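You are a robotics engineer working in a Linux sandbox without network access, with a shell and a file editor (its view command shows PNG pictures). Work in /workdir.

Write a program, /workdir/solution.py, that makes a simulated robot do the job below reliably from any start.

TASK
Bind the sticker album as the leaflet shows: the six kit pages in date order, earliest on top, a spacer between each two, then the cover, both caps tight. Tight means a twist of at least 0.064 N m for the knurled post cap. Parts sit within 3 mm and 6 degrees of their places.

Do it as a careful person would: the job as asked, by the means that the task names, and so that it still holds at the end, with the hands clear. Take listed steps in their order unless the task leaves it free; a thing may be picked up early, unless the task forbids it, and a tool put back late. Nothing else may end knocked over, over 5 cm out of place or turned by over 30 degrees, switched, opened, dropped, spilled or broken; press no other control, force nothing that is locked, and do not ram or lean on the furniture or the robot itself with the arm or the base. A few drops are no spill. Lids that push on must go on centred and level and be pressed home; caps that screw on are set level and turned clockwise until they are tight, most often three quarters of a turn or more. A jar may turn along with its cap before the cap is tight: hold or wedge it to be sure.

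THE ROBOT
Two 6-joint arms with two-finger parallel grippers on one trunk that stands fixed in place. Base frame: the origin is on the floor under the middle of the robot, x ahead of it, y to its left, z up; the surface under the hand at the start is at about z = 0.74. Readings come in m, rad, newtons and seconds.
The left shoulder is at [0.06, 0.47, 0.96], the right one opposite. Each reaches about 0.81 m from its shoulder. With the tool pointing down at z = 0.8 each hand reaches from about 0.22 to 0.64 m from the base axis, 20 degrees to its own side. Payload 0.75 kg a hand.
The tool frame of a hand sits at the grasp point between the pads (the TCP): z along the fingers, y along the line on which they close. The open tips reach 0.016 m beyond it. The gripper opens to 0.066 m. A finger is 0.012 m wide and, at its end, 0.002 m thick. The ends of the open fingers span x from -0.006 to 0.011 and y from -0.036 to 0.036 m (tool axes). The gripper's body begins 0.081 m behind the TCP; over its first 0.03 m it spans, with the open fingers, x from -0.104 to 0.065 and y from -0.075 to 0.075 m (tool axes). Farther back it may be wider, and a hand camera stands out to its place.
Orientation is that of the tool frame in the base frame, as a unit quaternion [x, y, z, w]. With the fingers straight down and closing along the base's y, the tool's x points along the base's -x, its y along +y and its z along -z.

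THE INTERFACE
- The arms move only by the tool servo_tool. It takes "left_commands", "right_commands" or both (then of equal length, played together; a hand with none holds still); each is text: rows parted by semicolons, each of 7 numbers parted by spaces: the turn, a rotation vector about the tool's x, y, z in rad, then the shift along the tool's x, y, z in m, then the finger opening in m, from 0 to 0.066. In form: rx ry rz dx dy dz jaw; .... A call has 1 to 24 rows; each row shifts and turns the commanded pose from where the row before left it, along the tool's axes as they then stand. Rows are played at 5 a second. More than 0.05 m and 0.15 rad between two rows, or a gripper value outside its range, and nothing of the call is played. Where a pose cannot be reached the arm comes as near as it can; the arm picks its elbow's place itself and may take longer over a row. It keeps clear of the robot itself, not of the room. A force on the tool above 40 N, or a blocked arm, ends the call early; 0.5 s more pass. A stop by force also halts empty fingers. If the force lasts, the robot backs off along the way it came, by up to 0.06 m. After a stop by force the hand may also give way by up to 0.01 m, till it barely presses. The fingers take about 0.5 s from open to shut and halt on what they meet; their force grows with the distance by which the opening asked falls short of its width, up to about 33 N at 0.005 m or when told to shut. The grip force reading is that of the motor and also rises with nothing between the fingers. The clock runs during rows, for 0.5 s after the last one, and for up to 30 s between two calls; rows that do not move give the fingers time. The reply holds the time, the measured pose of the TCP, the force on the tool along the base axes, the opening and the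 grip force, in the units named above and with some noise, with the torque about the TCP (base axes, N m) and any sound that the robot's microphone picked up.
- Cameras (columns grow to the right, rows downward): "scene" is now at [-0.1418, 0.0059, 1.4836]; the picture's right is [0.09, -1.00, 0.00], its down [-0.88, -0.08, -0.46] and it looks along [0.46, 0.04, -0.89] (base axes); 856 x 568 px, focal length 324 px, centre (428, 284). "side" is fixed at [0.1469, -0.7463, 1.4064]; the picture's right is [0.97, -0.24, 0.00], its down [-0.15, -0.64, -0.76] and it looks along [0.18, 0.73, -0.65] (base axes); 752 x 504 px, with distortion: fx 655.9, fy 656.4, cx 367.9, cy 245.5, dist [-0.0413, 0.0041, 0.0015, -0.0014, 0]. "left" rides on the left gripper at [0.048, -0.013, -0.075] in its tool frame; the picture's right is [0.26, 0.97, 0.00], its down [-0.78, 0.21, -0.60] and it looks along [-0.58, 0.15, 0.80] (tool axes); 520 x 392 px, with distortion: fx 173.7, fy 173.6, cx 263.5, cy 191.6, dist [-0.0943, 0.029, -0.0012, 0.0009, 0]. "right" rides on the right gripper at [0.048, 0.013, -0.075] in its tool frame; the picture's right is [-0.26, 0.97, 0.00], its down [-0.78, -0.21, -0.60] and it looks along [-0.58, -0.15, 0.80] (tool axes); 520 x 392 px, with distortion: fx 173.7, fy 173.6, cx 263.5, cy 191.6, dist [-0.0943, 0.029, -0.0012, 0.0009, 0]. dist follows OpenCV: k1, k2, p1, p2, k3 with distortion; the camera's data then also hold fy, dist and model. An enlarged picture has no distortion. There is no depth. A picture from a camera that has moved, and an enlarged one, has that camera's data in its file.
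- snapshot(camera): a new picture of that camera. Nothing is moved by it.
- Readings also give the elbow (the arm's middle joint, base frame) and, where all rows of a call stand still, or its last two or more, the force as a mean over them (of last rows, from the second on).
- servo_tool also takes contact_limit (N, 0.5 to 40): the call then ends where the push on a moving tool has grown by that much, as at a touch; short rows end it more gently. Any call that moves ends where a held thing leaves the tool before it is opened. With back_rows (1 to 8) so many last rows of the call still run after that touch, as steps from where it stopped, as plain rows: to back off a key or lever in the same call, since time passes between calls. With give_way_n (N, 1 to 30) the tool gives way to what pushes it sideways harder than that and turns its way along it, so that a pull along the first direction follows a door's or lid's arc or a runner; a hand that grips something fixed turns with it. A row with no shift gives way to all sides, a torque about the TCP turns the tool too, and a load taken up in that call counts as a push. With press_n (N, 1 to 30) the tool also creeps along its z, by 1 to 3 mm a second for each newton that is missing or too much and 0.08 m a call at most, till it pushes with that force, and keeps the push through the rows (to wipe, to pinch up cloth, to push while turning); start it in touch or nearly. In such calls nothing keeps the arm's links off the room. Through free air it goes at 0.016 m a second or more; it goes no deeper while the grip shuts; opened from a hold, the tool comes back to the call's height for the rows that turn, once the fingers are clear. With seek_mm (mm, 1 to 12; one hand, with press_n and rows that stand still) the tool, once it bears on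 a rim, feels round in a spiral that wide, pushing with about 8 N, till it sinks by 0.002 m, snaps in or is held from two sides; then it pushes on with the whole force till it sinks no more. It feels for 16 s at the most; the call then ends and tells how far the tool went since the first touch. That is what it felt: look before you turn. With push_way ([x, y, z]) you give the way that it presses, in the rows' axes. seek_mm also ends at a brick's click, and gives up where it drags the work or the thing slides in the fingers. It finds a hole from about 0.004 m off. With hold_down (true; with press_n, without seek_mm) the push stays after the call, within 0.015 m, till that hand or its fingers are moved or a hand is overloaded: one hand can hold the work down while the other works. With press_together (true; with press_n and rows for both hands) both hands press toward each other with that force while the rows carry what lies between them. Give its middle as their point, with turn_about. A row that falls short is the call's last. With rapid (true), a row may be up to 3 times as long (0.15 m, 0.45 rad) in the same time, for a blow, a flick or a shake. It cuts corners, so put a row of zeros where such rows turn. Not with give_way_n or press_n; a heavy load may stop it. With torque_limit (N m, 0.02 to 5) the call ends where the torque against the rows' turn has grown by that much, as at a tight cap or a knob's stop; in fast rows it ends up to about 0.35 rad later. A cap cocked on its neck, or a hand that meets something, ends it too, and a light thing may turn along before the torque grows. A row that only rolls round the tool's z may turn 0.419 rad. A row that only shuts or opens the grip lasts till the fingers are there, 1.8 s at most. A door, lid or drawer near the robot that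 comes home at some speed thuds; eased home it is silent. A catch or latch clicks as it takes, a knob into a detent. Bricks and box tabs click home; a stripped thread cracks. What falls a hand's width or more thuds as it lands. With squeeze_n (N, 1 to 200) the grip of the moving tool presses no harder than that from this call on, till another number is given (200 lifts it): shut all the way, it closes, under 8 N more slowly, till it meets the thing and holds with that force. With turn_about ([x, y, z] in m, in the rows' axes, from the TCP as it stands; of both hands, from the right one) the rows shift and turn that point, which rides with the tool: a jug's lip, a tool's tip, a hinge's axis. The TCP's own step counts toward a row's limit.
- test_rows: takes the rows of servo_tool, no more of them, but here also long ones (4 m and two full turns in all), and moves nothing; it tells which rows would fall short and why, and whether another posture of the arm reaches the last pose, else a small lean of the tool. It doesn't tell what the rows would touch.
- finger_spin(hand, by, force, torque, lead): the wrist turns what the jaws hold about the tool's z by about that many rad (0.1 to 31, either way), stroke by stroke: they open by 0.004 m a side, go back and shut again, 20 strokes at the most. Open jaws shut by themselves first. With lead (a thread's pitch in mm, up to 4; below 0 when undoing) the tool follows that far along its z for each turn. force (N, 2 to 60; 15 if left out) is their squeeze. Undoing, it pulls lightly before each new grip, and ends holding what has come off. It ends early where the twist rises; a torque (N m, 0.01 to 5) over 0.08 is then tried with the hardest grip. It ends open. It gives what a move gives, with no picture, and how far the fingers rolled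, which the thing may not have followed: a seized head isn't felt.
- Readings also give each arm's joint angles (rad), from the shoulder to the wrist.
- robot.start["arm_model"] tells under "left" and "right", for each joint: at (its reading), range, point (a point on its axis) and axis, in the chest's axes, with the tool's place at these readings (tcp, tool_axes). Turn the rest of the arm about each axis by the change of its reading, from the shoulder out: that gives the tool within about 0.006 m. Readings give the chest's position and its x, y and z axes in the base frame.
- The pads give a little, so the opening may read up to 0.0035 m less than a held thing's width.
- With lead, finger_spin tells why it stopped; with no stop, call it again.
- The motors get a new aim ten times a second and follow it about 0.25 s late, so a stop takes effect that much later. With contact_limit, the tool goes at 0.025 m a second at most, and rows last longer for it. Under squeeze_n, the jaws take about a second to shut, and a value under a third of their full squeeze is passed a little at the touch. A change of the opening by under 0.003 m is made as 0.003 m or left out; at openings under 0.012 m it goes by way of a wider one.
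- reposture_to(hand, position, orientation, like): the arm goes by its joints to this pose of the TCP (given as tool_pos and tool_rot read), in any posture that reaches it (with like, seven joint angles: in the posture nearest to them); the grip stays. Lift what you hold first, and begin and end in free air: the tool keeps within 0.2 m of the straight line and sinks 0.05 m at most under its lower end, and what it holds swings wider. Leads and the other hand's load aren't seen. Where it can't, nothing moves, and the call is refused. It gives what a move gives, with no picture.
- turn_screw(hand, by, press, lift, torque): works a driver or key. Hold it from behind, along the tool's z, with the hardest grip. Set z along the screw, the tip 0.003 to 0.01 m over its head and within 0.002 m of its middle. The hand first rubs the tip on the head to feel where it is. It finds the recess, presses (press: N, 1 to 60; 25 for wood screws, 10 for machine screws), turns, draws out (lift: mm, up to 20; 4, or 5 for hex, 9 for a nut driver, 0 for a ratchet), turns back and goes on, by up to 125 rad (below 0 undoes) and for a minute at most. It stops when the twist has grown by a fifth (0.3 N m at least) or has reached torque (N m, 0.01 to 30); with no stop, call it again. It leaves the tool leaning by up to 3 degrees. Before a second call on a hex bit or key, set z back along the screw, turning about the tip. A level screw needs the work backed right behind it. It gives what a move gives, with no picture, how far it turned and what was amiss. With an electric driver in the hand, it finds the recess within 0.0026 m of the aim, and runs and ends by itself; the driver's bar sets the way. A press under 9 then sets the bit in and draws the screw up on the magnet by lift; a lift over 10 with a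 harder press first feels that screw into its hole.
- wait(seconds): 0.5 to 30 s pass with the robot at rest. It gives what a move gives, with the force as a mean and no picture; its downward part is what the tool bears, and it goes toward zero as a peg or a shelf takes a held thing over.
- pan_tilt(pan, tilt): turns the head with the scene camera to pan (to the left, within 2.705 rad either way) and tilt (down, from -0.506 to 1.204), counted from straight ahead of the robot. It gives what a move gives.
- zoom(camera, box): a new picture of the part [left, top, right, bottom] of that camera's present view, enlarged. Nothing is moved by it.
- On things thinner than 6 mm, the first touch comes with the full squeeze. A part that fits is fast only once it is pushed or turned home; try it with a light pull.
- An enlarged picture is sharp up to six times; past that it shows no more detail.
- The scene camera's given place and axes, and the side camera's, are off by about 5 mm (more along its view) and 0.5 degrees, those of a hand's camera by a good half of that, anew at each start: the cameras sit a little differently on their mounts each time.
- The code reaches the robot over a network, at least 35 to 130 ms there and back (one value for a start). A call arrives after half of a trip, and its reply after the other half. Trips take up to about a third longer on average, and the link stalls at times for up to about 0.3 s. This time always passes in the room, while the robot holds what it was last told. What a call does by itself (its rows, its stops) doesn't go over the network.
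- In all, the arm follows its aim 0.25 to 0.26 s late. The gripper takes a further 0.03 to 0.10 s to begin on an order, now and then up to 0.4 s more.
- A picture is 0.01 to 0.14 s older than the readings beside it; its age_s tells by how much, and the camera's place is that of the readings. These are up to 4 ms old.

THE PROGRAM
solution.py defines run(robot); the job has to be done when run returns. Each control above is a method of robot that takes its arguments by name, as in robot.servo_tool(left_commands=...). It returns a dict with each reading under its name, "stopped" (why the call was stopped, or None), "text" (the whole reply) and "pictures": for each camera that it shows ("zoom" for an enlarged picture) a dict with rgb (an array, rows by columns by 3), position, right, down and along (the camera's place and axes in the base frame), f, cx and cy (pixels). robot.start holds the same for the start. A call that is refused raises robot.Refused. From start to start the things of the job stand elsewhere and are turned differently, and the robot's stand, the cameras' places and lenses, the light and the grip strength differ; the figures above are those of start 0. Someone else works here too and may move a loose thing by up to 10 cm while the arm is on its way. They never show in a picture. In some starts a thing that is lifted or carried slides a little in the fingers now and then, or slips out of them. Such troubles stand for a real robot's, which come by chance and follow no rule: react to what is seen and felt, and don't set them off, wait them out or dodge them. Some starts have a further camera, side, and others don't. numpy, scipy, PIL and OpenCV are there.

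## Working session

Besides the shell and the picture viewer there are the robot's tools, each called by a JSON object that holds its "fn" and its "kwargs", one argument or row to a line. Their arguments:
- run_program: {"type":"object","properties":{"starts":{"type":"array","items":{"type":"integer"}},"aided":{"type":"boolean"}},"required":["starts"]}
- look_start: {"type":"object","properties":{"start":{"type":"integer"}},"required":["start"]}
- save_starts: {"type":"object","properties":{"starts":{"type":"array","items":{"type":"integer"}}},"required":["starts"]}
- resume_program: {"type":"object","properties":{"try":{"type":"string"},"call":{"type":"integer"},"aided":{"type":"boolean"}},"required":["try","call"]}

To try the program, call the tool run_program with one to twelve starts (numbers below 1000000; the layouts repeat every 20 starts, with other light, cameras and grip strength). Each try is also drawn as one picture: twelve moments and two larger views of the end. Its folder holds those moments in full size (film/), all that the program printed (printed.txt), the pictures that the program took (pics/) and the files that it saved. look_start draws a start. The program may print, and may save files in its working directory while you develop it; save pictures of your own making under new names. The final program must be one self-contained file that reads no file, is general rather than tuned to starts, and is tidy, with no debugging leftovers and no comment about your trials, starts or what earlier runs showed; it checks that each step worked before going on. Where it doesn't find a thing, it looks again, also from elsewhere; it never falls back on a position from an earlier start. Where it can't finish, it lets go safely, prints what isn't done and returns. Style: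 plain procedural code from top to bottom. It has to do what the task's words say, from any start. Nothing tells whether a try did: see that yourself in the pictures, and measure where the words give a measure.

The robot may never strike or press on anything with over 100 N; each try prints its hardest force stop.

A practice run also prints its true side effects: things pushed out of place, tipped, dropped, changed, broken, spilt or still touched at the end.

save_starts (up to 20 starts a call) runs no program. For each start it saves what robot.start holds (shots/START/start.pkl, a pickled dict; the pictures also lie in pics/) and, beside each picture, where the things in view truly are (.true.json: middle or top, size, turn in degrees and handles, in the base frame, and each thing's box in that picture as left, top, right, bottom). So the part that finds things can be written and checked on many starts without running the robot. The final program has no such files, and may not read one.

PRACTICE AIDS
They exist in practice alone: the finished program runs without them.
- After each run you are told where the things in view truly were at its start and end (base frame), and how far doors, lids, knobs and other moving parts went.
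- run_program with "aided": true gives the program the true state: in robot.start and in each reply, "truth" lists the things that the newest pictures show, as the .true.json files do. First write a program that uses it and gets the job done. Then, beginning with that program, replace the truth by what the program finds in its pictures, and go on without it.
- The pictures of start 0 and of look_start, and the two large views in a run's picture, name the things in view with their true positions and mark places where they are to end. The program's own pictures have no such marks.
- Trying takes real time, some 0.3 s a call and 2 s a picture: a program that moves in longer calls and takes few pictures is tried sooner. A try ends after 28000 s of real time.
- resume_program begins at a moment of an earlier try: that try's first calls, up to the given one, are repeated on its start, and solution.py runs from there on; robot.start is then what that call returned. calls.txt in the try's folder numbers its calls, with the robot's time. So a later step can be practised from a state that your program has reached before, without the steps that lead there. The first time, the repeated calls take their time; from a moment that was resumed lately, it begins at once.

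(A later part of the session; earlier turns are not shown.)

```bash
cd /workdir; cat dev/a_geom.py dev/c_arm.py
```

```text
"""Bind the sticker album: pages and spacers onto the posts, then the cover, then both caps.

Poses are 4 x 4 matrices in the base frame, lengths are in metres. The frame of a flat part
lies on its underside, midway between its two holes, with x toward the hinge end.
"""
import cv2
import numpy as np
from scipy.ndimage import gaussian_filter1d
from scipy.optimize import linear_sum_assignment, nnls
from scipy.spatial.transform import Rotation

MM = 0.001
DEG = np.pi / 180

# The kit: each page's date (month, day), colour and the place of its index tab.
PAGES = {
    "red": ((8, 29), (190, 55, 52), 23.3 * MM),
    "blue": ((9, 5), (50, 92, 185), 14.0 * MM),
    "brown": ((9, 26), (115, 75, 45), 4.6 * MM),
    "orange": ((10, 17), (230, 128, 42), -4.6 * MM),
    "purple": ((10, 24), (122, 72, 165), -14.0 * MM),
    "green": ((12, 5), (72, 150, 70), -23.3 * MM),
}
WHITE, BLACK, MAT, WOOD, YELLOW = (230, 226, 220), (60, 58, 60), (68, 86, 114), (195, 165, 115), (235, 190, 50)
PANELS = [(-41.0, -16.8, -23.9, 23.9), (-76.2, -46.7, -22.2, 22.2),
          (-110.15, -80.7, -22.2, 22.2), (-144.25, -114.9, -22.2, 22.2)]
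COVER_LABEL = (-50.1, -23.85, -23.05, 23.05)
FLOWERS = [(-70.5, 14.5, 9.0, 4.0), (-87.5, -12.5, 13.0, 6.5), (-122.5, 8.0, 19.5, 9.5)]
STOPS = [(-161, -137, 29.5, 35.9), (-161, -137, -35.9, -29.5), (-21, 3, 29.5, 35.9), (-21, 3, -35.9, -29.5),
         (-177.3, -169.6, -20, 20), (11.4, 18.4, -20, 20)]
MAT_Z = 0.749                    # top of the board
MAT_HALF = (0.160, 0.360)
JIG_ON_MAT = (0.129, -0.044)     # where the stops put the middle between the posts
LEAFLET_X = 0.190                # the leaflet's foot, from the middle of the mat
HOLE_Y = 19 * MM
POST_TOP = 40 * MM               # above the board
RISER = 8 * MM
CAP_RADIUS, CAP_HEIGHT = 8 * MM, 13.5 * MM


# ---------------------------------------------------------------- poses

def rot(vector):
    return Rotation.from_rotvec(vector).as_matrix()


def rotvec(matrix):
    return Rotation.from_matrix(matrix[:3, :3]).as_rotvec()


def pose(position=(0, 0, 0), turn=(0, 0, 0)):
    T = np.eye(4)
    T[:3, :3] = rot(turn) if np.ndim(turn) == 1 else turn
    T[:3, 3] = position
    return T


def flat(x, y, z, yaw=0.0):
    return pose((x, y, z), (0, 0, yaw))


def inv(T):
    return pose(-T[:3, :3].T @ T[:3, 3], T[:3, :3].T)


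def apply(T, points):
    return np.asarray(points, float) @ T[:3, :3].T + T[:3, 3]


def yaw_of(T):
    return np.arctan2(T[1, 0], T[0, 0])


def tilt_of(T):
    return np.arccos(np.clip(T[2, 2], -1, 1))


def gap(A, B):
    """Shift and turn, along the base axes, that take pose B to pose A."""
    return np.r_[A[:3, 3] - B[:3, 3], rotvec(A[:3, :3] @ B[:3, :3].T)]


def nudged(T, step):
    return pose(T[:3, 3] + step[:3], rot(step[3:]) @ T[:3, :3])


def wrap(angle):
    return (angle + np.pi) % (2 * np.pi) - np.pi


class Unfinished(Exception):
    """The job can't be carried on."""


class Setback(Exception):
    """A step went wrong and has to be tried again."""


# ---------------------------------------------------------------- the arms
# An arm is steered by its "tips" frame: the tool's axes, at the middle between the fingertips.

JOINTS = [0, 1, 3, 4, 5, 6]
OPEN = 0.066
DOWN = np.diag([-1.0, 1.0, -1.0])
DEAD_BAND = np.array([2.5, 19.0, 8.0, 4.5, 4.5, 4.5]) * 1e-3      # half of each joint's friction lag, rad
SAG = np.array([0.0, 19.0, 8.0, 0.0, 0.0, 0.0]) * 1e-3            # the joint's mean offset from its aim
STIFFNESS = np.array([250.0, 250.0, 250.0, 28.0, 28.0, 28.0])     # N m per rad
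WRIST_REACH = 0.597
LOCAL_ERROR = np.array([0.5 * MM] * 3 + [0.12 * DEG] * 3)


def make_arm(start, name):
    model = start["arm_model"][name]
    chest = np.array(start["chest position"])
    axes = np.array(model["axis"])[JOINTS]
    arm = {"name": name, "at": np.array(model["at"])[JOINTS], "range": np.array(model["range"])[JOINTS],
           "axes": axes / np.linalg.norm(axes, axis=1)[:, None], "points": np.array(model["point"])[JOINTS] + chest,
           "home": pose(chest + model["tcp"], Rotation.from_matrix(np.transpose(model["tool_axes"])).as_matrix()),
           "way": np.zeros(6), "lag": np.array([SAG + DEAD_BAND, SAG - DEAD_BAND]), "synced": False, "jaw": OPEN, "held": None, "tips": pose((0.003, 0, 0.016)),
           "known": False, "parked": False, "misses": 0}
    note_readings(arm, start)
    arm["aim"] = arm["read"]
    arm["mount"] = inv(arm["read"]) @ view_of(start["pictures"][name])["read"]
    # Errors of the readings: joint offsets, camera mount, stand, and a rest that changes from place to place.
    arm["error"] = np.zeros(24)
    arm["doubt"] = np.diag(np.r_[[0.01] * 3, 0.03, 0.02, 0.08, [0.003] * 3, [0.008] * 3,
                                 [0.012] * 3, [0.008] * 3, LOCAL_ERROR] ** 2)
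    arm["last_look"] = arm["read"]
    return arm


def forward(arm, q):
    """Tool pose and Jacobian at joint angles q."""
    T, axes, points = np.eye(4), [], []
    for axis, point, turn in zip(arm["axes"], arm["points"], rot(arm["axes"] * (q - arm["at"])[:, None])):
        axes.append(T[:3, :3] @ axis)
        points.append(apply(T, point))
        T = T @ pose(point - turn @ point, turn)
    T = T @ arm["home"]
    return T, np.vstack([np.cross(axes, T[:3, 3] - np.array(points)).T, np.transpose(axes)])


def joints_for(arm, T, q):
    for _ in range(30):
        now, J = forward(arm, q)
        miss = gap(T, now)
        if abs(miss).max() < 2e-6:
            break
        step = np.linalg.solve(J.T @ J + 1e-7 * np.eye(6), J.T @ miss)
        q = q + step * min(1.0, 0.3 / abs(step).max())
        q[2] = max(q[2], 0.1)
    return q


def note_readings(arm, reply):
    name = arm["name"]
    arm["read"] = pose(reply[name + "_tool_pos"], Rotation.from_quat(reply[name + "_tool_rot"]).as_matrix())
    arm["q"] = joints_for(arm, arm["read"], np.array(reply[name + "_joint angles"])[JOINTS])
    arm["width"] = reply[name + "_gripper_width"]
    arm["force"] = np.array(reply[name + "_contact_force"])
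    arm["torque"] = np.array(reply[name + "_torque"])


def error_map(arm, q):
    """How the errors of the readings shift and turn the tool at joint angles q."""
    T, J = forward(arm, q)
    stand = np.eye(6)
    stand[:3, 3:] = np.cross(np.eye(3), T[:3, 3] - (0.45, 0.0, MAT_Z)).T
    return np.hstack([J, np.kron(np.eye(2), T[:3, :3]), stand, np.eye(6)])


def true_tool(arm):
    return nudged(arm["read"], error_map(arm, arm["q"]) @ arm["error"])


def tips_of(arm):
    return true_tool(arm) @ arm["tips"]


def camera_of(arm):
    return true_tool(arm) @ arm["mount"]


def joints_at(arm, tips, q):
    """The joint readings at which the fingertips truly have this pose."""
    tool = tips @ inv(arm["tips"])
    for _ in range(2):
        q = joints_for(arm, nudged(tool, -error_map(arm, q) @ arm["error"]), q)
    return q


def learn_error(arm, tool, doubt):
    """Kalman update from a true tool pose that was seen with this covariance."""
    keep = np.ones(24)
    keep[18:] = np.exp(-np.linalg.norm(gap(arm["read"], arm["last_look"]) * [1, 1, 1, 0.2, 0.2, 0.2]) / 0.1 - 0.1)
    x = arm["error"] * keep
    P = arm["doubt"] * np.outer(keep, keep) + np.diag((1 - keep ** 2) * np.r_[np.zeros(18), LOCAL_ERROR] ** 2)
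    A = error_map(arm, arm["q"])
    gain = P @ A.T @ np.linalg.inv(A @ P @ A.T + doubt)
    arm["error"] = x + gain @ (gap(tool, arm["read"]) - A @ x)
    arm["doubt"] = P - gain @ A @ P
    arm["last_look"], arm["known"] = arm["read"], True


def send(job, arm, aims, **options):
    """Play commanded tool poses as rows. Gives the reason if the robot stopped early."""
    for first in range(0, len(aims), 24):
        batch = [arm["aim"], *aims[first:first + 24]]
        steps = [inv(a) @ b for a, b in zip(batch, batch[1:])]
        rows = "; ".join(" ".join("%.7f" % v for v in [*rotvec(step), *step[:3, 3], arm["jaw"]]) for step in steps)
        reply = job["robot"].servo_tool(**{arm["name"] + "_commands": rows}, **options)
        for each in job["arms"]:
            note_readings(each, reply)
        arm["aim"], arm["parked"] = batch[-1], False
        if reply["stopped"]:
            print(arm["name"], "arm stopped:", reply["stopped"])
            arm["aim"], arm["way"], arm["synced"] = arm["read"], np.zeros(6), False
            return reply["stopped"]
    return None


def follow(job, arm, path, push=(0, 0, 0), grip_first=False):
    """Move through joint angles; each joint's aim leads by its friction lag and by what gives the tool this push (N)."""
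    if any(q[2] < 0.25 or (q < arm["range"][:, 0]).any() or (q > arm["range"][:, 1] + 0.02).any() for q in path):
        raise Setback("the %s arm does not reach there" % arm["name"])
    aims, before, last = [arm["aim"]] * grip_first, arm["q"], arm["aim"]
    for q in path:
        arm["way"] = np.clip(arm["way"] + (q - before) / 0.003, -1, 1)
        lag = (arm["lag"] * (1 + np.outer([-1, 1], arm["way"])) / 2).sum(0)
        aim = forward(arm, q - lag + push @ forward(arm, q)[1][:3] / STIFFNESS)[0]
        whole = gap(aim, last)
        count = int(max(np.linalg.norm(whole[:3]) / 0.048, np.linalg.norm(whole[3:]) / 0.145)) + 1
        aims += [nudged(last, whole * (k + 1) / count) for k in range(count)]
        before, last = q, aim
    return send(job, arm, aims)


def line(arm, waypoints, step):
    """Joint angles along straight lines from where the fingertips are through these poses."""
    path, here, q = [], tips_of(arm), arm["q"]
    for there in waypoints:
        whole = gap(there, here)
        count = int(max(np.linalg.norm(whole[:3]) / step, np.linalg.norm(whole[3:]) / 0.11)) + 1
        for k in range(count):
            q = joints_at(arm, nudged(here, whole * (k + 1) / count), q)
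            path.append(q)
        here = there
    return path


def move(job, arm, *waypoints, step=0.03):
    return follow(job, arm, line(arm, waypoints, step))


def raised(T, height):
    return nudged(T, np.array([0, 0, height, 0, 0, 0]))


def at_height(T, z):
    return raised(T, z - T[2, 3])


def settle(job, arm, tips, trust=0.8):
    """Come down to a pose with every joint sliding, which ends far more exactly than a small step does."""
    q = joints_at(arm, tips, arm["q"])
    sinking = q - joints_at(arm, raised(tips, 0.010), q)
    way = np.where(abs(sinking) > 0.002, np.sign(sinking), [1, 1, -1, 1, -1, 1])
    back = sinking + way * [0.010, 0.012, 0.014, 0.020, 0.020, 0.020]
    stop = follow(job, arm, [q - back * share for share in (1, 1, 0.66, 0.33, 0)])
    if not stop:
        arm["lag"] = arm["lag"] + trust * np.clip(arm["q"] - q, -0.03, 0.03)
    return stop


def set_jaw(job, arm, opening, **options):
    arm["jaw"] = opening
    return send(job, arm, [arm["aim"]] * 2, **options)


def leaning(yaw, pitch):
    """Tool axes with the fingers closing across the heading yaw and the wrist leaning back from it."""
    return rot([0, 0, yaw]) @ rot([0, -pitch, 0]) @ DOWN


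def park(job, arm):
    if not arm["parked"]:
        here = tips_of(arm)
        side = np.sign(arm["points"][0, 1])
        move(job, arm, at_height(here, max(here[2, 3], MAT_Z + 0.11)), pose((0.27, 0.5 * side, 0.97), DOWN), step=0.04)
        if not arm["synced"]:
            reply = job["robot"].reposture_to(hand=arm["name"], position=arm["read"][:3, 3].tolist(),
                                              orientation=Rotation.from_matrix(arm["read"][:3, :3]).as_quat().tolist(),
                                              like=np.insert(arm["q"], 2, 0).tolist())
            arm["aim"], arm["way"], arm["synced"] = arm["read"], np.zeros(6), True
            arm["lag"] = np.array([SAG + DEAD_BAND, SAG - DEAD_BAND])
            note_readings(arm, reply)
        arm["parked"] = True
```

```bash
cd /workdir; cat dev/d_look.py dev/e_hand.py
```

```text
# ---------------------------------------------------------------- looking

def snapshot(job, camera):
    return view_of(job["robot"].snapshot(camera=camera)["pictures"][camera])


def zoom(job, camera, points):
    """An enlarged picture of these points, given in the camera's frame."""
    wide = job["wide"][camera]
    height, width = wide["rgb"].shape[:2]
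    pixels = np.clip(project(wide, np.asarray(points)), 0, (width - 1, height - 1))
    half = np.maximum(np.ptp(pixels, axis=0) / 2, (width / 14, height / 14))
    middle = np.clip((pixels.min(0) + pixels.max(0)) / 2, half, (width, height) - half)
    box = [int(v) for v in (*(middle - half), *(middle + half))]
    return view_of(job["robot"].zoom(camera=camera, box=box)["pictures"]["zoom"])


def corners(box, z=0.0):
    return np.array([[x, y, z] for x in box[:2] for y in box[2:4]])


def top_view(views, camera, frame, box, size):
    """The pictures redrawn as if seen from above, on the plane of frame; rows run along y, columns along x."""
    x, y = np.meshgrid(np.arange(box[0], box[1], size), np.arange(box[2], box[3], size))
    points = apply(inv(camera) @ frame, np.dstack([x, y, 0 * x]))
    total, count = np.zeros(x.shape + (3,), np.float32), np.zeros(x.shape + (1,), np.float32)
    for view in views:
        pixels = project(view, points)
        blur = 0.35 * np.linalg.norm(pixels[len(x) // 2, 1] - pixels[len(x) // 2, 0]) + 0.1
        shown = in_picture(view, pixels)[..., None]
        total += sample(cv2.GaussianBlur(view["rgb"], (0, 0), blur), pixels) * shown
        count += shown
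    return total / np.maximum(count, 1)


def fit_board(job, views, spread):
    """The board's pose in the scene camera's frame, or None."""
    T, _, _, fitted = fit_edges(views, EDGES["board"], inv(job["scene"]) @ job["board"], spread, (0.007, 0.004, 0.002, 0.0015))
    return T if fitted.sum() > 150 and fitted[EDGES["board"][:, 9] == WOOD_EDGE].mean() > 0.5 else None


def find_board(job):
    """Find the blue mat with the scene camera, and that camera's true pose over it."""
    robot = job["robot"]
    for pan, tilt in ((0.0, 0.92), (0.25, 0.8), (-0.25, 1.05)):
        robot.pan_tilt(pan=pan, tilt=tilt)
        view = job["wide"]["scene"] = snapshot(job, "scene")
        box, size = (0.15, 0.95, -0.7, 0.7), 0.002
        red, _, blue = np.moveaxis(top_view([view], view["read"], flat(0, 0, MAT_Z), box, size), 2, 0)
        mask = cv2.morphologyEx(((blue > 1.2 * red + 4) & (blue > 35)).astype(np.uint8), cv2.MORPH_OPEN, np.ones((3, 3)))
        outlines = cv2.findContours(mask, cv2.RETR_EXTERNAL, cv2.CHAIN_APPROX_SIMPLE)[0]
        if not outlines:
            continue
        rim = cv2.boxPoints(cv2.minAreaRect(max(outlines, key=cv2.contourArea))) * size + (box[0], box[2])
        short = min(rim[1] - rim[0], rim[2] - rim[1], key=np.linalg.norm)
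        yaw = np.arctan(short[1] / short[0])
        board = flat(*rim.mean(0), MAT_Z, yaw) @ flat(np.linalg.norm(short) / 2 - MAT_HALF[0], 0, 0)
        job["board"], job["scene"] = board, view["read"]
        views = board_pictures(job)
        T = fit_board(job, views, [0.01] * 3 + [0.7 * DEG] * 3)
        if T is not None:
            seen = view["read"] @ T
            job["board"] = flat(seen[0, 3], seen[1, 3], MAT_Z, yaw_of(seen))
            job["scene"] = job["board"] @ inv(T)
            job["back"] = job["board"] @ flat(*JIG_ON_MAT, 0)
            job["marks"] = [moved_edges(job["board"], EDGES["board"])]
            return views
    raise Unfinished("the board was not found")


SURVEY_BOX = (-0.21, 0.23, -0.46, 0.46)


def board_pictures(job):
    x0, x1, y0, y1 = SURVEY_BOX
    return [zoom(job, "scene", apply(inv(job["scene"]) @ job["board"], corners(half)))
            for half in ((x0, x1, y0, 0.01), (x0, x1, -0.01, y1))]


def matches(image, name, size, count):
    """The best places (score, x, y, yaw) of a part's pattern in a top view of SURVEY_BOX."""
    kind = kind_of(name)
    x0, x1, _, y1, _ = OUTLINE[kind]
    middle = (x0 + x1) / 2
    radius = int(np.hypot((x1 - x0) / 2 + 6, y1 + 6) * MM / size) + 1
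    u, v = np.meshgrid(*[np.arange(-radius, radius + 1) * size / MM] * 2)
    channels = slice(0, 3 if kind == "cover" else 1)
    features = colour_features(image)[..., channels]
    energy = (features ** 2).sum(2)
    best, best_yaw = np.full(image.shape[:2], -1.0), np.zeros(image.shape[:2])
    for yaw in np.arange(0, 180 if kind == "spacer" else 360, 4) * DEG:
        x, y = middle + u * np.cos(yaw) + v * np.sin(yaw), v * np.cos(yaw) - u * np.sin(yaw)
        mask = inside(OUTLINE[kind], x, y, 5 if kind == "spacer" else 0).astype(np.float32)
        colour = paint(name, x, y)
        pattern = colour_features(np.where(np.isnan(colour), np.float32(MAT), colour))[..., channels]
        pattern = (pattern - pattern[mask > 0].mean(0)) * mask[..., None]
        product, spread = 0, cv2.filter2D(energy, -1, mask)
        for k in range(pattern.shape[2]):
            product = product + cv2.filter2D(features[..., k], -1, pattern[..., k])
            spread -= cv2.filter2D(features[..., k], -1, mask) ** 2 / mask.sum()
        score = product / np.sqrt((pattern ** 2).sum() * (np.maximum(spread, 0) + 200 * mask.sum()))
        best_yaw[score > best] = yaw
        best = np.maximum(best, score)
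    places = []
    for _ in range(count):
        row, column = np.unravel_index(best.argmax(), best.shape)
        yaw = wrap(best_yaw[row, column])
        centre = flat(SURVEY_BOX[0] + column * size, SURVEY_BOX[2] + row * size, 0, yaw)
        places.append((best[row, column], centre @ flat(-middle * MM, 0, 0)))
        cv2.circle(best, (int(column), int(row)), int(0.014 / size), -1, -1)
    return places


def fit_flat_part(views, camera, kind, T, spread, reaches=(0.004, 0.002, 0.001)):
    """Refine a part's pose T. Gives the pose, how many of its edges fitted, and their share of those in view."""
    centre = flat(EDGES[kind][:, 0].mean(), 0, 0)
    seen, _, shown, fitted = fit_edges(views, moved_edges(inv(centre), EDGES[kind]), inv(camera) @ T @ centre, spread, reaches)
    return camera @ seen @ inv(centre), fitted.sum(), fitted.sum() / max(shown.sum(), 1)


def frame_colour(views, camera, T):
    """A page's colour between its white panels, as a share of their white."""
    border = [[x, y, 4] for x in (-14.5, -43.8, -78.4, -112.5, -149) for y in range(-20, 21, 5)]
    white = [[x, y, 4] for x in (-49, -74, -83, -108, -117, -142) for y in range(-16, 17, 4)]
    found = []
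    for points in (border, white):
        pixels = [project(view, apply(inv(camera) @ T, np.array(points) * MM)) for view in views]
        found.append(np.median(np.vstack([sample(view["rgb"], p[:, None])[in_picture(view, p), 0]
                                          for view, p in zip(views, pixels)]), axis=0))
    return found[0] / found[1]


def hue_and_value(share):
    return np.r_[(share - share.mean()) / np.linalg.norm(share - share.mean()), share.max()]


def over_posts(job, T):
    """A pose seen by the scene camera, slid along the line of sight to the posts' line, in the back cover's frame."""
    ray = inv(job["back"])[:3, :3] @ (T[:3, 3] - job["scene"][:3, 3])
    local = inv(job["back"]) @ T
    return nudged(local, np.r_[-ray * local[0, 3] / ray[0], 0, 0, 0])


def on_posts(job, T):
    local = over_posts(job, T)
    return abs(local[1, 3]) < 0.004 and -0.002 < local[2, 3] < POST_TOP and abs(local[1, 0]) < 0.08


def centre_of(name, T):
    return apply(T, (sum(OUTLINE[kind_of(name)][:2]) / 2 * MM, 0, 0))


def covered(job, points, margin, things):
    """Which points lie over or under one of the things, each a (name, pose)."""
    result = np.zeros(points.shape[:-1], bool)
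    for name, T in things:
        local = apply(inv(T), points) / MM
        result |= inside(OUTLINE[kind_of(name)], local[..., 0], local[..., 1], margin / MM)
    return result


def levelled(job, views, name, T):
    """Depth is what the scene camera sees worst: put a part that lies level onto its riser or onto the mat."""
    middle = centre_of(name, T)
    on_riser = not job["risers"] or any(np.linalg.norm(centre_of(*riser)[:2] - middle[:2]) < 0.012 for riser in job["risers"])
    z = MAT_Z + RISER * on_riser
    if tilt_of(T) > 2 * DEG or abs(middle[2] - z) > 0.0055:
        return T
    ray = middle - job["scene"][:3, 3]
    guess = flat(*(T[:3, 3] + ray * (z - middle[2]) / ray[2])[:2], z, yaw_of(T))
    return fit_flat_part(views, job["scene"], kind_of(name), guess, [0.004, 0.004, 1e-5, 1e-4, 1e-4, 0.05], (0.002, 0.001))[0]


def find_flat_parts(job, views):
    """Poses of the pages, the cover and the spacers that lie about, by kind."""
    camera, size = job["scene"], 0.002
    image = top_view(views, camera, raised(job["board"], 0.010), SURVEY_BOX, size)
    found = {"page": [], "cover": [], "spacer": []}
    for name, count in (("red", 20), ("cover", 3), ("spacer", 12)):
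        kind = kind_of(name)
        tries = []
        for score, place in matches(image, name, size, count):
            if score > 0.45 and centre_of(name, place)[0] < LEAFLET_X - 0.015:
                guess = raised(job["board"] @ place, RISER - 0.001)
                turned = guess @ flat(2 * EDGES[kind][:, 0].mean(), 0, 0, np.pi)
                for T in (guess, turned) if kind == "page" else (guess,):
                    T, _, share = fit_flat_part(views, camera, kind, T, [0.004, 0.004, 0.004, 0.02, 0.02, 0.05])
                    tries.append((share + 0.2 * score, share, T))
        for _, share, T in sorted(tries, key=lambda t: -t[0]):
            apart = [np.linalg.norm(centre_of(name, T) - centre_of(name, U)) for U in found[kind]]
            if share > 0.5 and min(apart, default=1) > (0.015 if kind == "spacer" else 0.04):
                found[kind].append(T)
    return {kind: [levelled(job, views, kind, T) for T in poses if not on_posts(job, T)] for kind, poses in found.items()}


def find_caps(job, views, others):
    """Rough places of the brass caps that stand about."""
    size, frame = 0.001, raised(job["board"], CAP_HEIGHT / 2)
    red, green, blue = np.moveaxis(top_view(views, job["scene"], frame, SURVEY_BOX, size), 2, 0)
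    x, y = np.meshgrid(np.arange(*SURVEY_BOX[:2], size), np.arange(*SURVEY_BOX[2:], size))
    points = apply(frame, np.dstack([x, y, 0 * x]))
    behind = hidden(points.reshape(-1, 3), job["scene"][:3, 3], [(kind_of(name), T) for name, T in job["bound"].items()])
    free = ~covered(job, points, 0.006, others) & ~behind.reshape(x.shape) & (x < LEAFLET_X)
    brass = (blue < 0.55 * green) & (green > 0.62 * red) & (green < red) & (red > 30) & free
    shape = cv2.getStructuringElement(cv2.MORPH_ELLIPSE, (21, 17)).astype(np.float32)
    ring = np.pad(shape, 6) / shape.sum() * 1.4 - 0.4 / shape.sum()
    score = cv2.filter2D(brass.astype(np.float32), -1, ring)
    caps = []
    while score.max() > 0.35 and len(caps) < 2:
        row, column = np.unravel_index(score.argmax(), score.shape)
        print("cap score", score.max())
        caps.append(job["board"] @ flat(x[row, column], y[row, column], 0))
        cv2.circle(score, (int(column), int(row)), 14, 0, -1)
    return caps


def survey(job, views=None):
    """Find all loose parts with the scene camera."""
    if views is None:
        for arm in job["arms"]:
            park(job, arm)
        views = board_pictures(job)
        T = fit_board(job, views, [0.003, 0.003, 1e-5, 1e-5, 1e-5, 0.5 * DEG])
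        if T is not None:
            job["scene"] = job["board"] @ inv(T)
    loose = find_flat_parts(job, views)
    parts = {"cover": T for T in loose["cover"][:1]}
    parts.update({"spacer %d" % k: T for k, T in enumerate(loose["spacer"])})
    names = [name for name in PAGES if name not in job["bound"]]
    if loose["page"] and names:
        cost = [[np.linalg.norm(hue_and_value(frame_colour(views, job["scene"], T))
                                - hue_and_value(np.divide(PAGES[name][1], WHITE))) ** 2 for name in names] for T in loose["page"]]
        parts.update({names[n]: loose["page"][p] for p, n in zip(*linear_sum_assignment(cost)) if cost[p][n] < 0.4})
    job["risers"] = job["risers"] or list(parts.items())
    caps = find_caps(job, views, [("back", job["back"]), *parts.items()])
    job["parts"] = {**parts, **{"cap %d" % k: T for k, T in enumerate(caps)}}
    for n, T in job["parts"].items():
        L = inv(job["board"]) @ T
        print("   ", n, (L[:3, 3] / MM).round(1), (rotvec(L) / DEG).round(1), end=";")
    print()

# ---------------------------------------------------------------- the hand cameras

def finger_edges(width):
    """The outline of both fingertips in the tips frame: end, far inner edge and near outer edge."""
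    rows = []
    for side in (-1, 1):
        near, far = (np.array([x, side * width / 2 / MM, 0]) for x in (5.07, -5.07))
        for start, way, into in ((near, far - near, (0, 0, -1)), (far, 14 * np.array([-0.351, side * 0.098, -1]), (1, 0, 0)),
                                 (near + (0, side * 1.6, 0), 8 * np.array([0.197, side * 0.448, -1]), (-1, 0, 0))):
            rows += [np.r_[(start + way * share) * MM, way * 0.1 * MM, into, WOOD_EDGE] for share in (0.25, 0.5, 0.75)]
    return np.array(rows)


def find_fingertips(job, arm):
    """Measure where the fingertips lie before the hand's camera, whose mount is known only roughly."""
    for opening in (0.045, 0.030, 0.056):
        set_jaw(job, arm, opening)
        edges = finger_edges(arm["width"])
        guess = inv(arm["mount"]) @ arm["tips"]
        view = zoom(job, arm["name"], apply(guess, corners((-0.022, 0.016, -0.012 - opening / 2, 0.012 + opening / 2), -0.004)))
        fits = [fit_edges([view], edges, guess @ flat(x, y, 0), [0.004] * 3 + [0.3 * DEG] * 3, (0.004, 0.002, 0.001), guess)
                for x in (0, -0.003, 0.003) for y in (0, -0.003, 0.003)]
        T, _, _, fitted = max(fits, key=lambda fit: fit[3].sum())
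        print(arm["name"], "tips", fitted.sum(), (arm["mount"] @ T)[:3, 3] / MM, rotvec(arm["mount"] @ T) / DEG)
        if fitted.mean() > 0.75:
            arm["tips"] = arm["mount"] @ T
            return
    raise Unfinished("the %s fingertips were not seen" % arm["name"])


def lying(job):
    """(name, pose) of all that lies on the board."""
    return [("back", job["back"]), *job["bound"].items(), *job["parts"].items()]


def board_colours(job):
    """Points scattered over the board and round it, and the colours that they should have."""
    spots = np.random.default_rng(0).uniform((-0.19, -0.39, 0), (0.19, 0.39, 0), (14000, 3))
    on_mat = (abs(spots[:, :2]) < MAT_HALF).all(1)
    points, colours = apply(job["board"], spots), np.where(on_mat[:, None], MAT, WOOD).astype(np.float32)
    for name, T in lying(job):
        local = apply(inv(T), points) / MM
        colour = paint(name, local[:, 0], local[:, 1])
        painted = ~np.isnan(colour[:, 0])
        colours[painted], points[painted, 2] = colour[painted], T[2, 3] + OUTLINE[kind_of(name)][4] * MM
    return points, colours


def colour_guess(job, view, camera, pivot, blockers):
    """The pivot's rough pose in the camera's frame, from the colours of all that lies on the board."""
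    points, colours = board_colours(job)
    near = np.random.default_rng(1).random(len(points)) < (0.15 / np.linalg.norm(points - camera[:3, 3], axis=1)) ** 2
    use = near & in_picture(view, project(view, apply(inv(camera), points)), -20) & ~hidden(points, camera[:3, 3], blockers)
    return search_colours(view, apply(inv(pivot), points[use][:1500]), colours[use][:1500], inv(camera) @ pivot,
                          np.array([0.007] * 3 + [3 * DEG] * 3))[0]


def look(job, arm):
    """Take a picture with the hand's camera and learn from the board in it where the hand truly is.

    Gives whether the board was made out, by edges that run both ways.
    """
    view = job["wide"][arm["name"]] = snapshot(job, arm["name"])
    arm["read"] = view["read"] @ inv(arm["mount"])
    camera = camera_of(arm)
    pivot = pose(tips_of(arm)[:3, 3])
    blockers = [(kind_of(name), T) for name, T in lying(job)]
    if arm["held"]:
        blockers.append((kind_of(arm["held"]), tips_of(arm) @ arm["grip"]))
    edges = np.vstack(job["marks"] + [moved_edges(T, EDGES[kind_of(name)]) for name, T in job["parts"].items()
                                      if abs(T[2, 3] - MAT_Z - RISER) < 1e-4])
    edges = moved_edges(inv(pivot), edges[~hidden(edges[:, :3], camera[:3, 3], blockers)])
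    edges = edges[in_picture(view, project(view, apply(inv(camera) @ pivot, edges[:, :3])), -40)]
    across = abs(edges[:, 6]) > abs(edges[:, 7])
    A = error_map(arm, arm["q"])[:3]
    unsure = np.sqrt(np.trace(A @ arm["doubt"] @ A.T)) > 0.002
    expected = inv(camera) @ pivot
    guess = expected if arm["known"] else colour_guess(job, view, camera, pivot, blockers)
    best, best_score, best_share = None, 0, 0
    for number, (x, y) in enumerate(sorted([(x, y) for x in (0, -0.006, 0.006) for y in (0, -0.006, 0.006)], key=np.linalg.norm)):
        T, doubt, shown, fitted = fit_edges([view], edges, guess @ flat(x, y, 0), [0.005] * 3 + [2 * DEG] * 3, (0.004, 0.002, 0.0012), guess)
        share = min((fitted & way).sum() / ((shown & way).sum() + 6) for way in (across, ~across))
        score = share + 2 * fitted.sum() / (shown.sum() + 12) - (not unsure) * np.linalg.norm(gap(T, guess)[:3]) / 0.04
        if score > best_score:
            best, best_score, best_share = (pivot @ inv(T) @ inv(arm["mount"]), doubt), score, share
            note = (number, [(int((shown & way).sum()), int((fitted & way).sum())) for way in (across, ~across)])
        if best_share > (0.6 if unsure else 0.45):
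            break
    if best:
        print("  look", arm["name"], "%.2f" % best_share, unsure, number, note, "moved", (gap(best[0] @ arm["tips"], tips_of(arm)) / ([MM] * 3 + [DEG] * 3)).round(1),
              "sd", (np.sqrt(np.diag(best[1])) / ([MM] * 3 + [DEG] * 3)).round(2))
    if best_share > 0.3:
        learn_error(arm, best[0], 4 * best[1] + np.diag([0.1 * MM] * 3 + [0.03 * DEG] * 3) ** 2)
    return best_share > 0.3


def fit_near(views, camera, name, T, spread, pivot=0.0):
    """Pose of a part that lies or is held about at T, seen from close by, and the share of its edges that fit.

    The spread is that of shifts along the part's axes and of turns about the point at x = pivot.
    """
    kind, offset = kind_of(name), flat(pivot, 0, 0)
    guess = inv(camera) @ T @ offset
    if kind in ("spacer", "cap"):
        edges, reaches, views = EDGES["shaded spacer" if kind == "spacer" else kind], (0.0012, 0.0008, 0.0005), views[-1:]
        upward = np.cross(inv(guess)[:3, 3], (0, 1, 0))
        variant = np.array([0, 1.7 * MM, 0, 0, 0, 0] if spread[1] > MM else [0, 0, 0, 0, 1.7 * spread[4], 0])
        starts = [guess @ pose(shift * upward / np.linalg.norm(upward) + way * variant[:3], way * variant[3:])
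                  for shift in np.linspace(-0.005, 0.005, 9) for way in (0, -1, 1)]
    else:
        edges, reaches = EDGES[kind], (0.002, 0.001, 0.0007)
        x0, x1, y0, y1, top = OUTLINE[kind]
        spots = np.random.default_rng(0).uniform((x0, y0, top), (x1, y1, top), (1000, 3))
        colours = paint(name, spots[:, 0], spots[:, 1])
        painted = ~np.isnan(colours[:, 0])
        starts = [guess, search_colours(views[0], apply(inv(offset), spots[painted] * MM), colours[painted], guess, np.array(spread), 10)[0]]
    fits = [fit_edges(views, moved_edges(inv(offset), edges), start, spread, reaches, guess) for start in starts]
    U, _, shown, fitted = max(fits, key=lambda fit: fit[3].sum())
    return camera @ U @ inv(offset), fitted.sum() / max(shown.sum(), 0.4 * len(edges))
```

```bash
cd /workdir; cat dev/f_plan.py dev/g_stack.py
```

```text
# ---------------------------------------------------------------- what each arm can reach

GRIPPER = np.array([[x, y, z] for x in np.linspace(-0.104, 0.065, 9) for y in np.linspace(-0.075, 0.075, 7)
                    for z in (-0.097, -0.127)] + [[x, 0, z] for x in (-0.04, 0.04) for z in (-0.16, -0.2, -0.24)])
GRIP_PLACES = {"spacer": (0, -3), "page": (-70, -85, -100, -115), "cover": (-65, -80, -95, -110)}


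def strain(job, arm, tips, exact=False):
    """For each of a stack of poses: zero if easy, growing toward the limits of reach and room, infinite beyond.

    An arm that is nearly stretched moves unevenly, which counts for more where the work has to be exact.
    """
    wrist = (tips @ inv(arm["tips"]) @ (0, 0, -0.1997, 1))[:, :3] - arm["error"][12:15] - arm["points"][1]
    distance = np.linalg.norm(wrist, axis=1)
    ahead = wrist * (1, 1, 0) / np.hypot(*wrist[:, :2].T)[:, None]
    forearm_slope = np.arccos(np.minimum(distance / 0.6058, 1)) - np.arcsin(wrist[:, 2] / distance)
    wrist_bend = np.arctan2(-tips[:, 2, 2], (tips[:, :3, 2] * ahead).sum(1)) - forearm_slope
    wrist_roll = abs(np.arctan2((tips[:, :3, 1] * ahead).sum(1), np.cross(ahead, tips[:, :3, 1])[:, 2]))
    points = GRIPPER @ np.swapaxes(tips[:, :3, :3], 1, 2) + tips[:, None, :3, 3]
    x, y, z = np.moveaxis(apply(inv(job["back"]), points), -1, 0)
    album = max([T[2, 3] - MAT_Z for T in job["bound"].values()], default=0)
    board = z - np.where(inside(OUTLINE["back"], x / MM, y / MM, 10), album, 0.006)
    platform = np.maximum(points[..., 0] - 0.18, points[..., 2] - 0.835)
    leaflet = 0.87 * (0.066 + 0.565 * z - x)
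    room = np.minimum(board, np.minimum(platform, leaflet)).min(1)
    cost = (np.maximum(distance - 0.56, 0) / 0.02) ** 2 + (np.maximum(0.03 - room, 0) / 0.015) ** 2
    cost += (np.maximum(28 * DEG - wrist_bend, 0) / (8 * DEG)) ** 2 + 0.25 * wrist_roll ** 2
    cost += exact * (np.maximum(distance - 0.572, 0) / 0.006) ** 2
    turned = (tips[:, 1, 1] < -0.1) | (wrist_roll > 158 * DEG)
    return np.where((distance < WRIST_REACH) & (room > 0.008) & (wrist_bend > 8 * DEG) & ~turned, cost, np.inf)


def cap_grip(pitch):
    """The fingertips' pose on a cap: the pads' middle on its axis, the tips clear of what it stands on."""
    return pose((0, 0, 0.0095 + 0.002 * np.sin(pitch)), leaning(0, pitch)) @ pose((0, 0, 0.0055))


def grips(name):
    """Ways to take a part: the fingertips' poses in its frame, and how awkward each is."""
    if kind_of(name) == "cap":
        pitches = np.arange(0, 49, 3)
        return np.array([cap_grip(pitch * DEG) for pitch in pitches]), (pitches / 20) ** 2
    places = GRIP_PLACES[kind_of(name)]
    choices = [(x, pitch) for x in places for pitch in range(0, 49, 3)]
    return (np.array([pose((x * MM, 0, 0), leaning(0, pitch * DEG)) for x, pitch in choices]),
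            np.array([((pitch - 10) / 15) ** 2 + ((x - places[0]) / (4 if places[0] == 0 else 30)) ** 2 for x, pitch in choices]))


def grip_strain(job, arm, T, poses, exact=False):
    return np.maximum(strain(job, arm, T @ poses, exact), strain(job, arm, raised(T, 0.035) @ poses, exact))


def floor_under(job, name, T, poses):
    """For each grip on a part at T, the height of the highest thing on which the open fingers would come down."""
    side = OUTLINE[kind_of(name)][3]
    pads = np.array([[x, way * (side + y), 0] for x in (-10, -2, 6) for y in (1, 5, 9) for way in (-1, 1)]) * MM
    points = apply(T, poses[:, None, :3, 3] * (1, 0, 0) + pads)
    floor = np.full(len(poses), MAT_Z)
    for other, U in lying(job):
        if other != name:
            outline, local = OUTLINE[kind_of(other)], apply(inv(U), points)
            top = apply(U, local * (1, 1, 0) + (0, 0, outline[4] * MM))[..., 2]
            floor = np.maximum(floor, (top * inside(outline, local[..., 0] / MM, local[..., 1] / MM, 2)).max(1))
    return floor


def cramping(job, name, T, poses):
    """For each grip: nothing if the fingers get beside the part, much if something is in their way."""
    underside = apply(T, poses[:, :3, 3] * (1, 0, 0))[:, 2]
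    return 40.0 * (floor_under(job, name, T, poses) > underside + 0.002)


def faces(name, T):
    """The poses that stand for the same placing of a part."""
    if kind_of(name) == "cap":
        return [flat(*T[:3, 3], yaw * DEG) for yaw in sorted(range(-90, 91, 15), key=abs)]
    return sorted([T, T @ flat(0, 0, 0, np.pi)], key=lambda U: -U[0, 0]) if kind_of(name) == "spacer" else [T]


def resting_places(job, name):
    """Where a part can wait for the other hand: (cost, pose), on an empty riser or on the near side of the mat."""
    x0, x1, y0, y1, _ = OUTLINE[kind_of(name)]
    outline = np.array([[x, y, 0] for x in np.linspace(x0, x1, 2 + (x1 - x0) // 10) for y in np.linspace(y0, y1, 7)]) * MM
    middle = flat(-(x0 + x1) / 2 * MM, 0, 0)
    spots = np.array([job["board"] @ flat(x, y, 0, yaw * DEG) @ middle for x in np.arange(-0.151, -0.04, 0.004)
                      for y in np.arange(-0.2, 0.2, 0.01) for yaw in (0, -20, 20, -45, 45, -80, 80, -90, 90)])
    others = [thing for thing in lying(job) if thing[0] != name]
    points = outline @ np.swapaxes(spots[:, :3, :3], 1, 2) + spots[:, None, :3, 3]
    spots = spots[~(covered(job, points, 0.005, others + job["risers"]) | (points[..., 0] < 0.195)).any(1)]
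    places = [(11, T) for T in spots[::1 + len(spots) // 300]]
    for first, T in job["risers"]:
        T = faces(first, T)[0]
        if kind_of(first) == kind_of(name) and not covered(job, apply(T, outline), 0.005, others).any():
            places.append((7, T))
    return places


def plan_carry(job, names, goal):
    """Choose among these parts, the arms and the grips: (name, arm, its pose, grip, where to, whether that is the goal).

    A part that no arm can bring straight to its goal goes first to a place from which one can.
    """
    poses, awkward = grips(names[0])
    arms = job["arms"]
    starts = [(name, k, T, awkward + grip_strain(job, arm, T, poses) + cramping(job, name, T, poses))
              for name in names for T in faces(name, job["parts"][name]) for k, arm in enumerate(arms)]
    goals = [min(faces(names[0], goal), key=lambda U: (awkward + grip_strain(job, arm, U, poses, True)).min()) for arm in arms]
    ends = [grip_strain(job, arm, U, poses, True) + 4 * arm["misses"] for arm, U in zip(arms, goals)]
    options = [(cost + ends[k], name, k, T, goals[k]) for name, k, T, cost in starts]
    if min(option[0].min() for option in options) > 7 + 9 * (kind_of(names[0]) == "cap"):
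        for detour, place in resting_places(job, names[0]):
            there = [grip_strain(job, arm, place, poses) + cramping(job, names[0], place, poses) for arm in arms]
            onward = detour + min((awkward + a + b).min() for a, b in zip(there, ends))
            options += [(onward + cost + there[k], name, k, T, place) for name, k, T, cost in starts]
    cost, name, k, T, target = min(options, key=lambda option: option[0].min())
    if cost.min() == np.inf:
        raise Unfinished("the %s lies out of reach" % names[0])
    grip = poses[cost.argmin()]
    print("PLAN", name, arms[k]["name"], "cost %.1f" % cost.min(), "x %.0f pitch %.0f" % (grip[0, 3] / MM, np.arccos(-grip[2, 2]) / DEG),
          "direct yaws %.0f %.0f d %.0f" % (yaw_of(T) / DEG, yaw_of(target) / DEG, 1000 * np.linalg.norm((at_height(target, MAT_Z + 0.036) @ grip @ inv(arms[k]["tips"]) @ (0, 0, -0.1997, 1))[:3] - arms[k]["error"][12:15] - arms[k]["points"][1])) if target is goals[k] else ((inv(job["board"]) @ target)[:3, 3].round(3), round(yaw_of(target) / DEG)))
    return name, arms[k], T, grip, target, target is goals[k]

# ---------------------------------------------------------------- pages, spacers and cover

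SQUEEZE = 14
CARRY_Z = MAT_Z + POST_TOP + 0.022
TIP_CORNERS = np.array([[-0.005, 0, 0], [0.005, 0, 0]])
CLOSE_BOX = {"spacer": (-16, 16, -36, 36), "cover": (-65, 12, -34, 34), "cap": (-16, 16, -16, 16)}
UNITS = np.array([MM] * 3 + [DEG] * 3)


def lowest_tip(tips):
    return apply(tips, TIP_CORNERS)[:, 2].min()


def held_pose(arm):
    return tips_of(arm) @ arm["grip"]


def rise(job, arm, z=CARRY_Z):
    here = tips_of(arm)
    if here[2, 3] < z - 0.005:
        move(job, arm, at_height(here, z), step=0.015)


def go_over(job, arm, tips, opening=OPEN):
    """Clear the way, and bring the open hand over a pose, at a height that passes all on the board."""
    for other in job["arms"]:
        if other is not arm:
            park(job, other)
    rise(job, arm)
    arm["jaw"] = opening
    move(job, arm, at_height(tips, CARRY_Z + (0.015 if arm["known"] else 0.035)))


def sure_look(job, arm):
    """Look; if the board isn't made out, look again from higher up."""
    for _ in range(3):
        if look(job, arm):
            return
        move(job, arm, raised(tips_of(arm), 0.02))
    raise Setback("the %s hand's camera does not find the board" % arm["name"])


def close_views(job, arm, name, T):
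    """The last picture of the hand's camera and, for a part with little on it to see, an enlarged one."""
    views = [job["wide"][arm["name"]]]
    if name not in PAGES:
        box = CLOSE_BOX[kind_of(name)]
        points = np.vstack([corners(box, z) for z in (0, OUTLINE[kind_of(name)][4])]) * MM
        views.append(zoom(job, arm["name"], apply(inv(camera_of(arm)) @ T, points)))
    return views


def find_lying(job, arm, name, T, spread):
    """The pose of a part that should lie about at T, seen with the hand's camera, or None."""
    sure_look(job, arm)
    U, share = fit_near(close_views(job, arm, name, T), camera_of(arm), name, T, spread, (inv(T) @ tips_of(arm))[0, 3] * (name in PAGES))
    print("  lying", name, "%.2f" % share, (gap(U, T) / UNITS).round(1))
    return U if share > 0.6 else None


def check_grip(job, arm):
    """Look, and see how the held part sits in the fingers. Gives how it has shifted, or None if it isn't seen there."""
    look(job, arm)
    name, T = arm["held"], held_pose(arm)
    U, share = fit_near(close_views(job, arm, name, T), camera_of(arm), name, T,
                        (0.004, 0.0003, 0.002, *((0.5 * DEG, DEG) if kind_of(name) == "cap" else (2 * DEG, 6 * DEG)), 0.7 * DEG), inv(arm["grip"])[0, 3])
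    print("  grip %.2f" % share, (gap(U, T) / UNITS).round(1))
    if share < 0.55:
        return None
    arm["grip"] = inv(tips_of(arm)) @ U
    return gap(U, T)


def let_go(job, arm):
    arm["held"] = None
    set_jaw(job, arm, min(arm["width"] + 0.014, OPEN))
    rise(job, arm)


def sink(job, arm, tips, step=0.004, slack=0.001):
    """Go down to a pose, and on for as long as friction keeps the hand above it."""
    stop = move(job, arm, tips, step=step)
    extra = 0.0
    for _ in range(3):
        short = tips_of(arm)[2, 3] - tips[2, 3]
        if stop or short < slack or arm["force"][2] > 7:
            break
        extra += short
        stop = move(job, arm, raised(tips, -extra), step=0.01)
    print("  sunk", (gap(tips_of(arm), tips) / UNITS).round(1), "extra %.1f" % (extra / MM), arm["force"])
    return stop


def grip_pose(job, name, T, grip):
    """The fingertips' pose on a lying part: a little below its underside, or else on what lies under it."""
    tips = T @ grip
    floor = min(floor_under(job, name, T, grip[None])[0], tips[2, 3] + 0.001)
    return tips if kind_of(name) == "cap" else raised(tips, max(tips[2, 3] - 0.004, floor + 0.0003) - lowest_tip(tips))


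def take(job, arm, name, T, grip):
    """Pick a part up by its side edges. False if it wasn't there or didn't come up."""
    width = 2 * OUTLINE[kind_of(name)][3] * MM
    go_over(job, arm, T @ grip, min(width + 0.016, OPEN))
    sure_look(job, arm)
    for attempt in range(5):
        tips = T @ grip
        stop = settle(job, arm, raised(tips, tips[2, 3] + (0.013 if attempt == 0 else 0.009) - lowest_tip(tips)))
        T = None if stop else find_lying(job, arm, name, T, (0.004, 0.004, 0.003, 2 * DEG, 2 * DEG, 3 * DEG))
        if T is None:
            break
        if tilt_of(T) < 3 * DEG:
            T = flat(*T[:2, 3], apply(T, (grip[0, 3], 0, 0))[2], yaw_of(T))
        miss = gap(tips_of(arm), T @ grip)
        print("  over", (miss / UNITS).round(1))
        if np.linalg.norm(miss[:2]) < 0.002 and abs(miss[5]) < 1.5 * DEG:
            break
    else:
        T = None
    if T is None:
        rise(job, arm)
        return False
    tips = grip_pose(job, name, T, grip)
    sink(job, arm, tips)
    set_jaw(job, arm, 0.0, squeeze_n=200 if kind_of(name) == "cap" else SQUEEZE)
    print("  width %.1f" % (arm["width"] / MM))
    if abs(arm["width"] - width + 0.001) > 0.003:
        let_go(job, arm)
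        return False
    seen = inv(tips_of(arm)) @ T
    arm["held"], arm["grip"] = name, pose(seen[:3, 3] * (1, 0, 1), (0, rotvec(seen[:3, :3] @ DOWN)[1], 0)) @ pose(turn=DOWN)
    del job["parts"][name]
    if move(job, arm, raised(tips_of(arm), 0.016), step=0.008) or check_grip(job, arm) is None:
        sink(job, arm, raised(tips, 0.002))
        let_go(job, arm)
        return False
    return True


def lowest_point(name):
    return -0.003 if name == "cover" else 0.0


def hover(name):
    """How high a part is lined up over the posts. A cap needs more room: the thread holds it from the first touch."""
    return POST_TOP - lowest_point(name) + (0.0055 if kind_of(name) == "cap" else 0.002)


def lost(arm):
    return arm["width"] < 2 * OUTLINE[kind_of(arm["held"])][3] * MM - 0.006


def line_up(job, arm, posts):
    """Bring the held part's holes to just over the posts."""
    over = raised(posts, hover(arm["held"]))
    for attempt in range(12):
        tips = over @ inv(arm["grip"])
        if strain(job, arm, tips[None])[0] == np.inf or settle(job, arm, tips, trust=max(1 / (attempt + 2), 0.25)):
            return False
        for looked in (False, True):
            miss = gap(held_pose(arm), over)
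            error = np.hypot(abs(miss[0]) + HOLE_Y * abs(miss[5]), miss[1])
            print("  lined", looked, (miss / UNITS).round(1))
            if error > 0.0006 + 0.0001 * attempt or abs(miss[2]) > 0.0015 + 0.0001 * attempt:
                break
            if looked:
                return True
            if check_grip(job, arm) is None:
                return False
    return False


def lower(job, arm, T):
    """Bring the held part a few millimetres down toward T with no joint turning back, which friction would make inexact."""
    here, way = held_pose(arm), np.where(arm["way"] < 0, -1, 1)
    tool, J = forward(arm, arm["q"])
    J[:3] += np.cross(J[3:].T, here[:3, 3] - tool[:3, 3]).T
    weight = np.array([1, 1, 0.5, 0.02, 0.02, 0.03])
    step = way * nnls(np.vstack([weight[:, None] * J * way, 0.01 * np.eye(6)]), np.r_[weight * gap(T, here), np.zeros(6)])[0]
    follow(job, arm, [arm["q"] + step * share for share in (0.25, 0.5, 0.75, 1)])


def thread(job, arm, posts):
    """Bring the held part's holes down over the posts, tapping anew while a rim rests on a post's tip."""
    low, is_cap = lowest_point(arm["held"]), kind_of(arm["held"]) == "cap"
    over = at_height(posts, CARRY_Z + 0.004)
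    if move(job, arm, at_height(held_pose(arm), over[2, 3]) @ inv(arm["grip"]), over @ inv(arm["grip"])):
        return False
    if check_grip(job, arm) is None:
        return False
    for tap in range(8):
        if settle(job, arm, raised(posts, hover(arm["held"]) + 0.007) @ inv(arm["grip"]), trust=0.8 if tap == 0 else 0.3):
            return False
        if (tap == 0 and check_grip(job, arm) is None) or not line_up(job, arm, posts):
            return False
        grip = arm["grip"]
        for depth, enough in ((0.0055, 0.002), (0.010, 0.0015)) if is_cap else ((0.0045, 0.0035), (0.0065, 0.0025)):
            lower(job, arm, raised(posts, POST_TOP - depth - low) @ inv(grip) @ arm["grip"])
            hand = gap(held_pose(arm), posts)
            shift = None if lost(arm) else check_grip(job, arm)
            if shift is None:
                return False
            short = held_pose(arm)[2, 3] + low - posts[2, 3] - POST_TOP
            print("TAP", arm["held"], tap, depth, (hand / UNITS).round(1), (gap(held_pose(arm), posts) / UNITS).round(1), arm["force"])
            if short < -enough:
                return True
            if not is_cap and abs(shift[4]) > 1.5 * DEG and short > -0.0015:
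                break
    return False


def set_down(job, arm, place):
    """Lower the held part onto a place."""
    tips = place @ inv(arm["grip"])
    rise(job, arm)
    move(job, arm, at_height(tips, CARRY_Z))
    for clearance in (0.012, 0.006):
        if lost(arm):
            return
        check_grip(job, arm)
        tips = place @ inv(arm["grip"])
        tips = raised(tips, max(MAT_Z + 0.0015 - lowest_tip(tips), 0.001))
        settle(job, arm, raised(tips, clearance))
    sink(job, arm, tips, slack=0.0015)


def carry(job, names, goal):
    """Make one trip with one of these parts. Gives the arm if it let the part go on the posts."""
    name, arm, T, grip, target, direct = plan_carry(job, names, goal)
    if not take(job, arm, name, T, grip):
        return None
    try:
        threaded = direct and thread(job, arm, at_height(target, MAT_Z))
    except Setback:
        threaded = False
    arm["misses"] += direct and not threaded
    if not threaded and not lost(arm):
        set_down(job, arm, T if direct else target)
    let_go(job, arm)
    return arm if threaded else None


def seated(job, name, goal):
    """Whether the scene camera shows the part at its place in the album."""
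    for arm in job["arms"]:
        park(job, arm)
    view = zoom(job, "scene", apply(inv(job["scene"]) @ job["back"], corners((-0.19, 0.08, -0.06, 0.06), 0.01)))
    T, count, share = fit_flat_part([view], job["scene"], kind_of(name), goal, [0.0007, 0.002, 0.003, 0.03, 0.02, 0.03])
    miss = gap(over_posts(job, T), inv(job["back"]) @ goal)
    print("SEATED", name, count, "%.2f" % share, (miss / UNITS).round(1))
    return share > 0.5 and abs(miss[1]) < 0.0025 and abs(miss[2]) < 0.002 and abs(miss[5]) < 4 * DEG


def press_down(job, name, goal):
    """Push a part that hangs on the posts down to its place, with the shut fingertips between the posts."""
    level = goal @ flat(-0.005, 0, 0.001 if name in PAGES else 0.003)
    poses = np.array([level @ pose(turn=leaning(0, pitch * DEG)) @ flat(-0.005, 0, 0) for pitch in range(24, 49, 3)])
    arm = min(job["arms"], key=lambda arm: strain(job, arm, poses).min())
    tips = poses[strain(job, arm, poses).argmin()]
    go_over(job, arm, tips, 0.0)
    sure_look(job, arm)
    settle(job, arm, at_height(tips, MAT_Z + POST_TOP + 0.008))
    sure_look(job, arm)
    sink(job, arm, raised(tips, -0.002), step=0.003)
    rise(job, arm)
```

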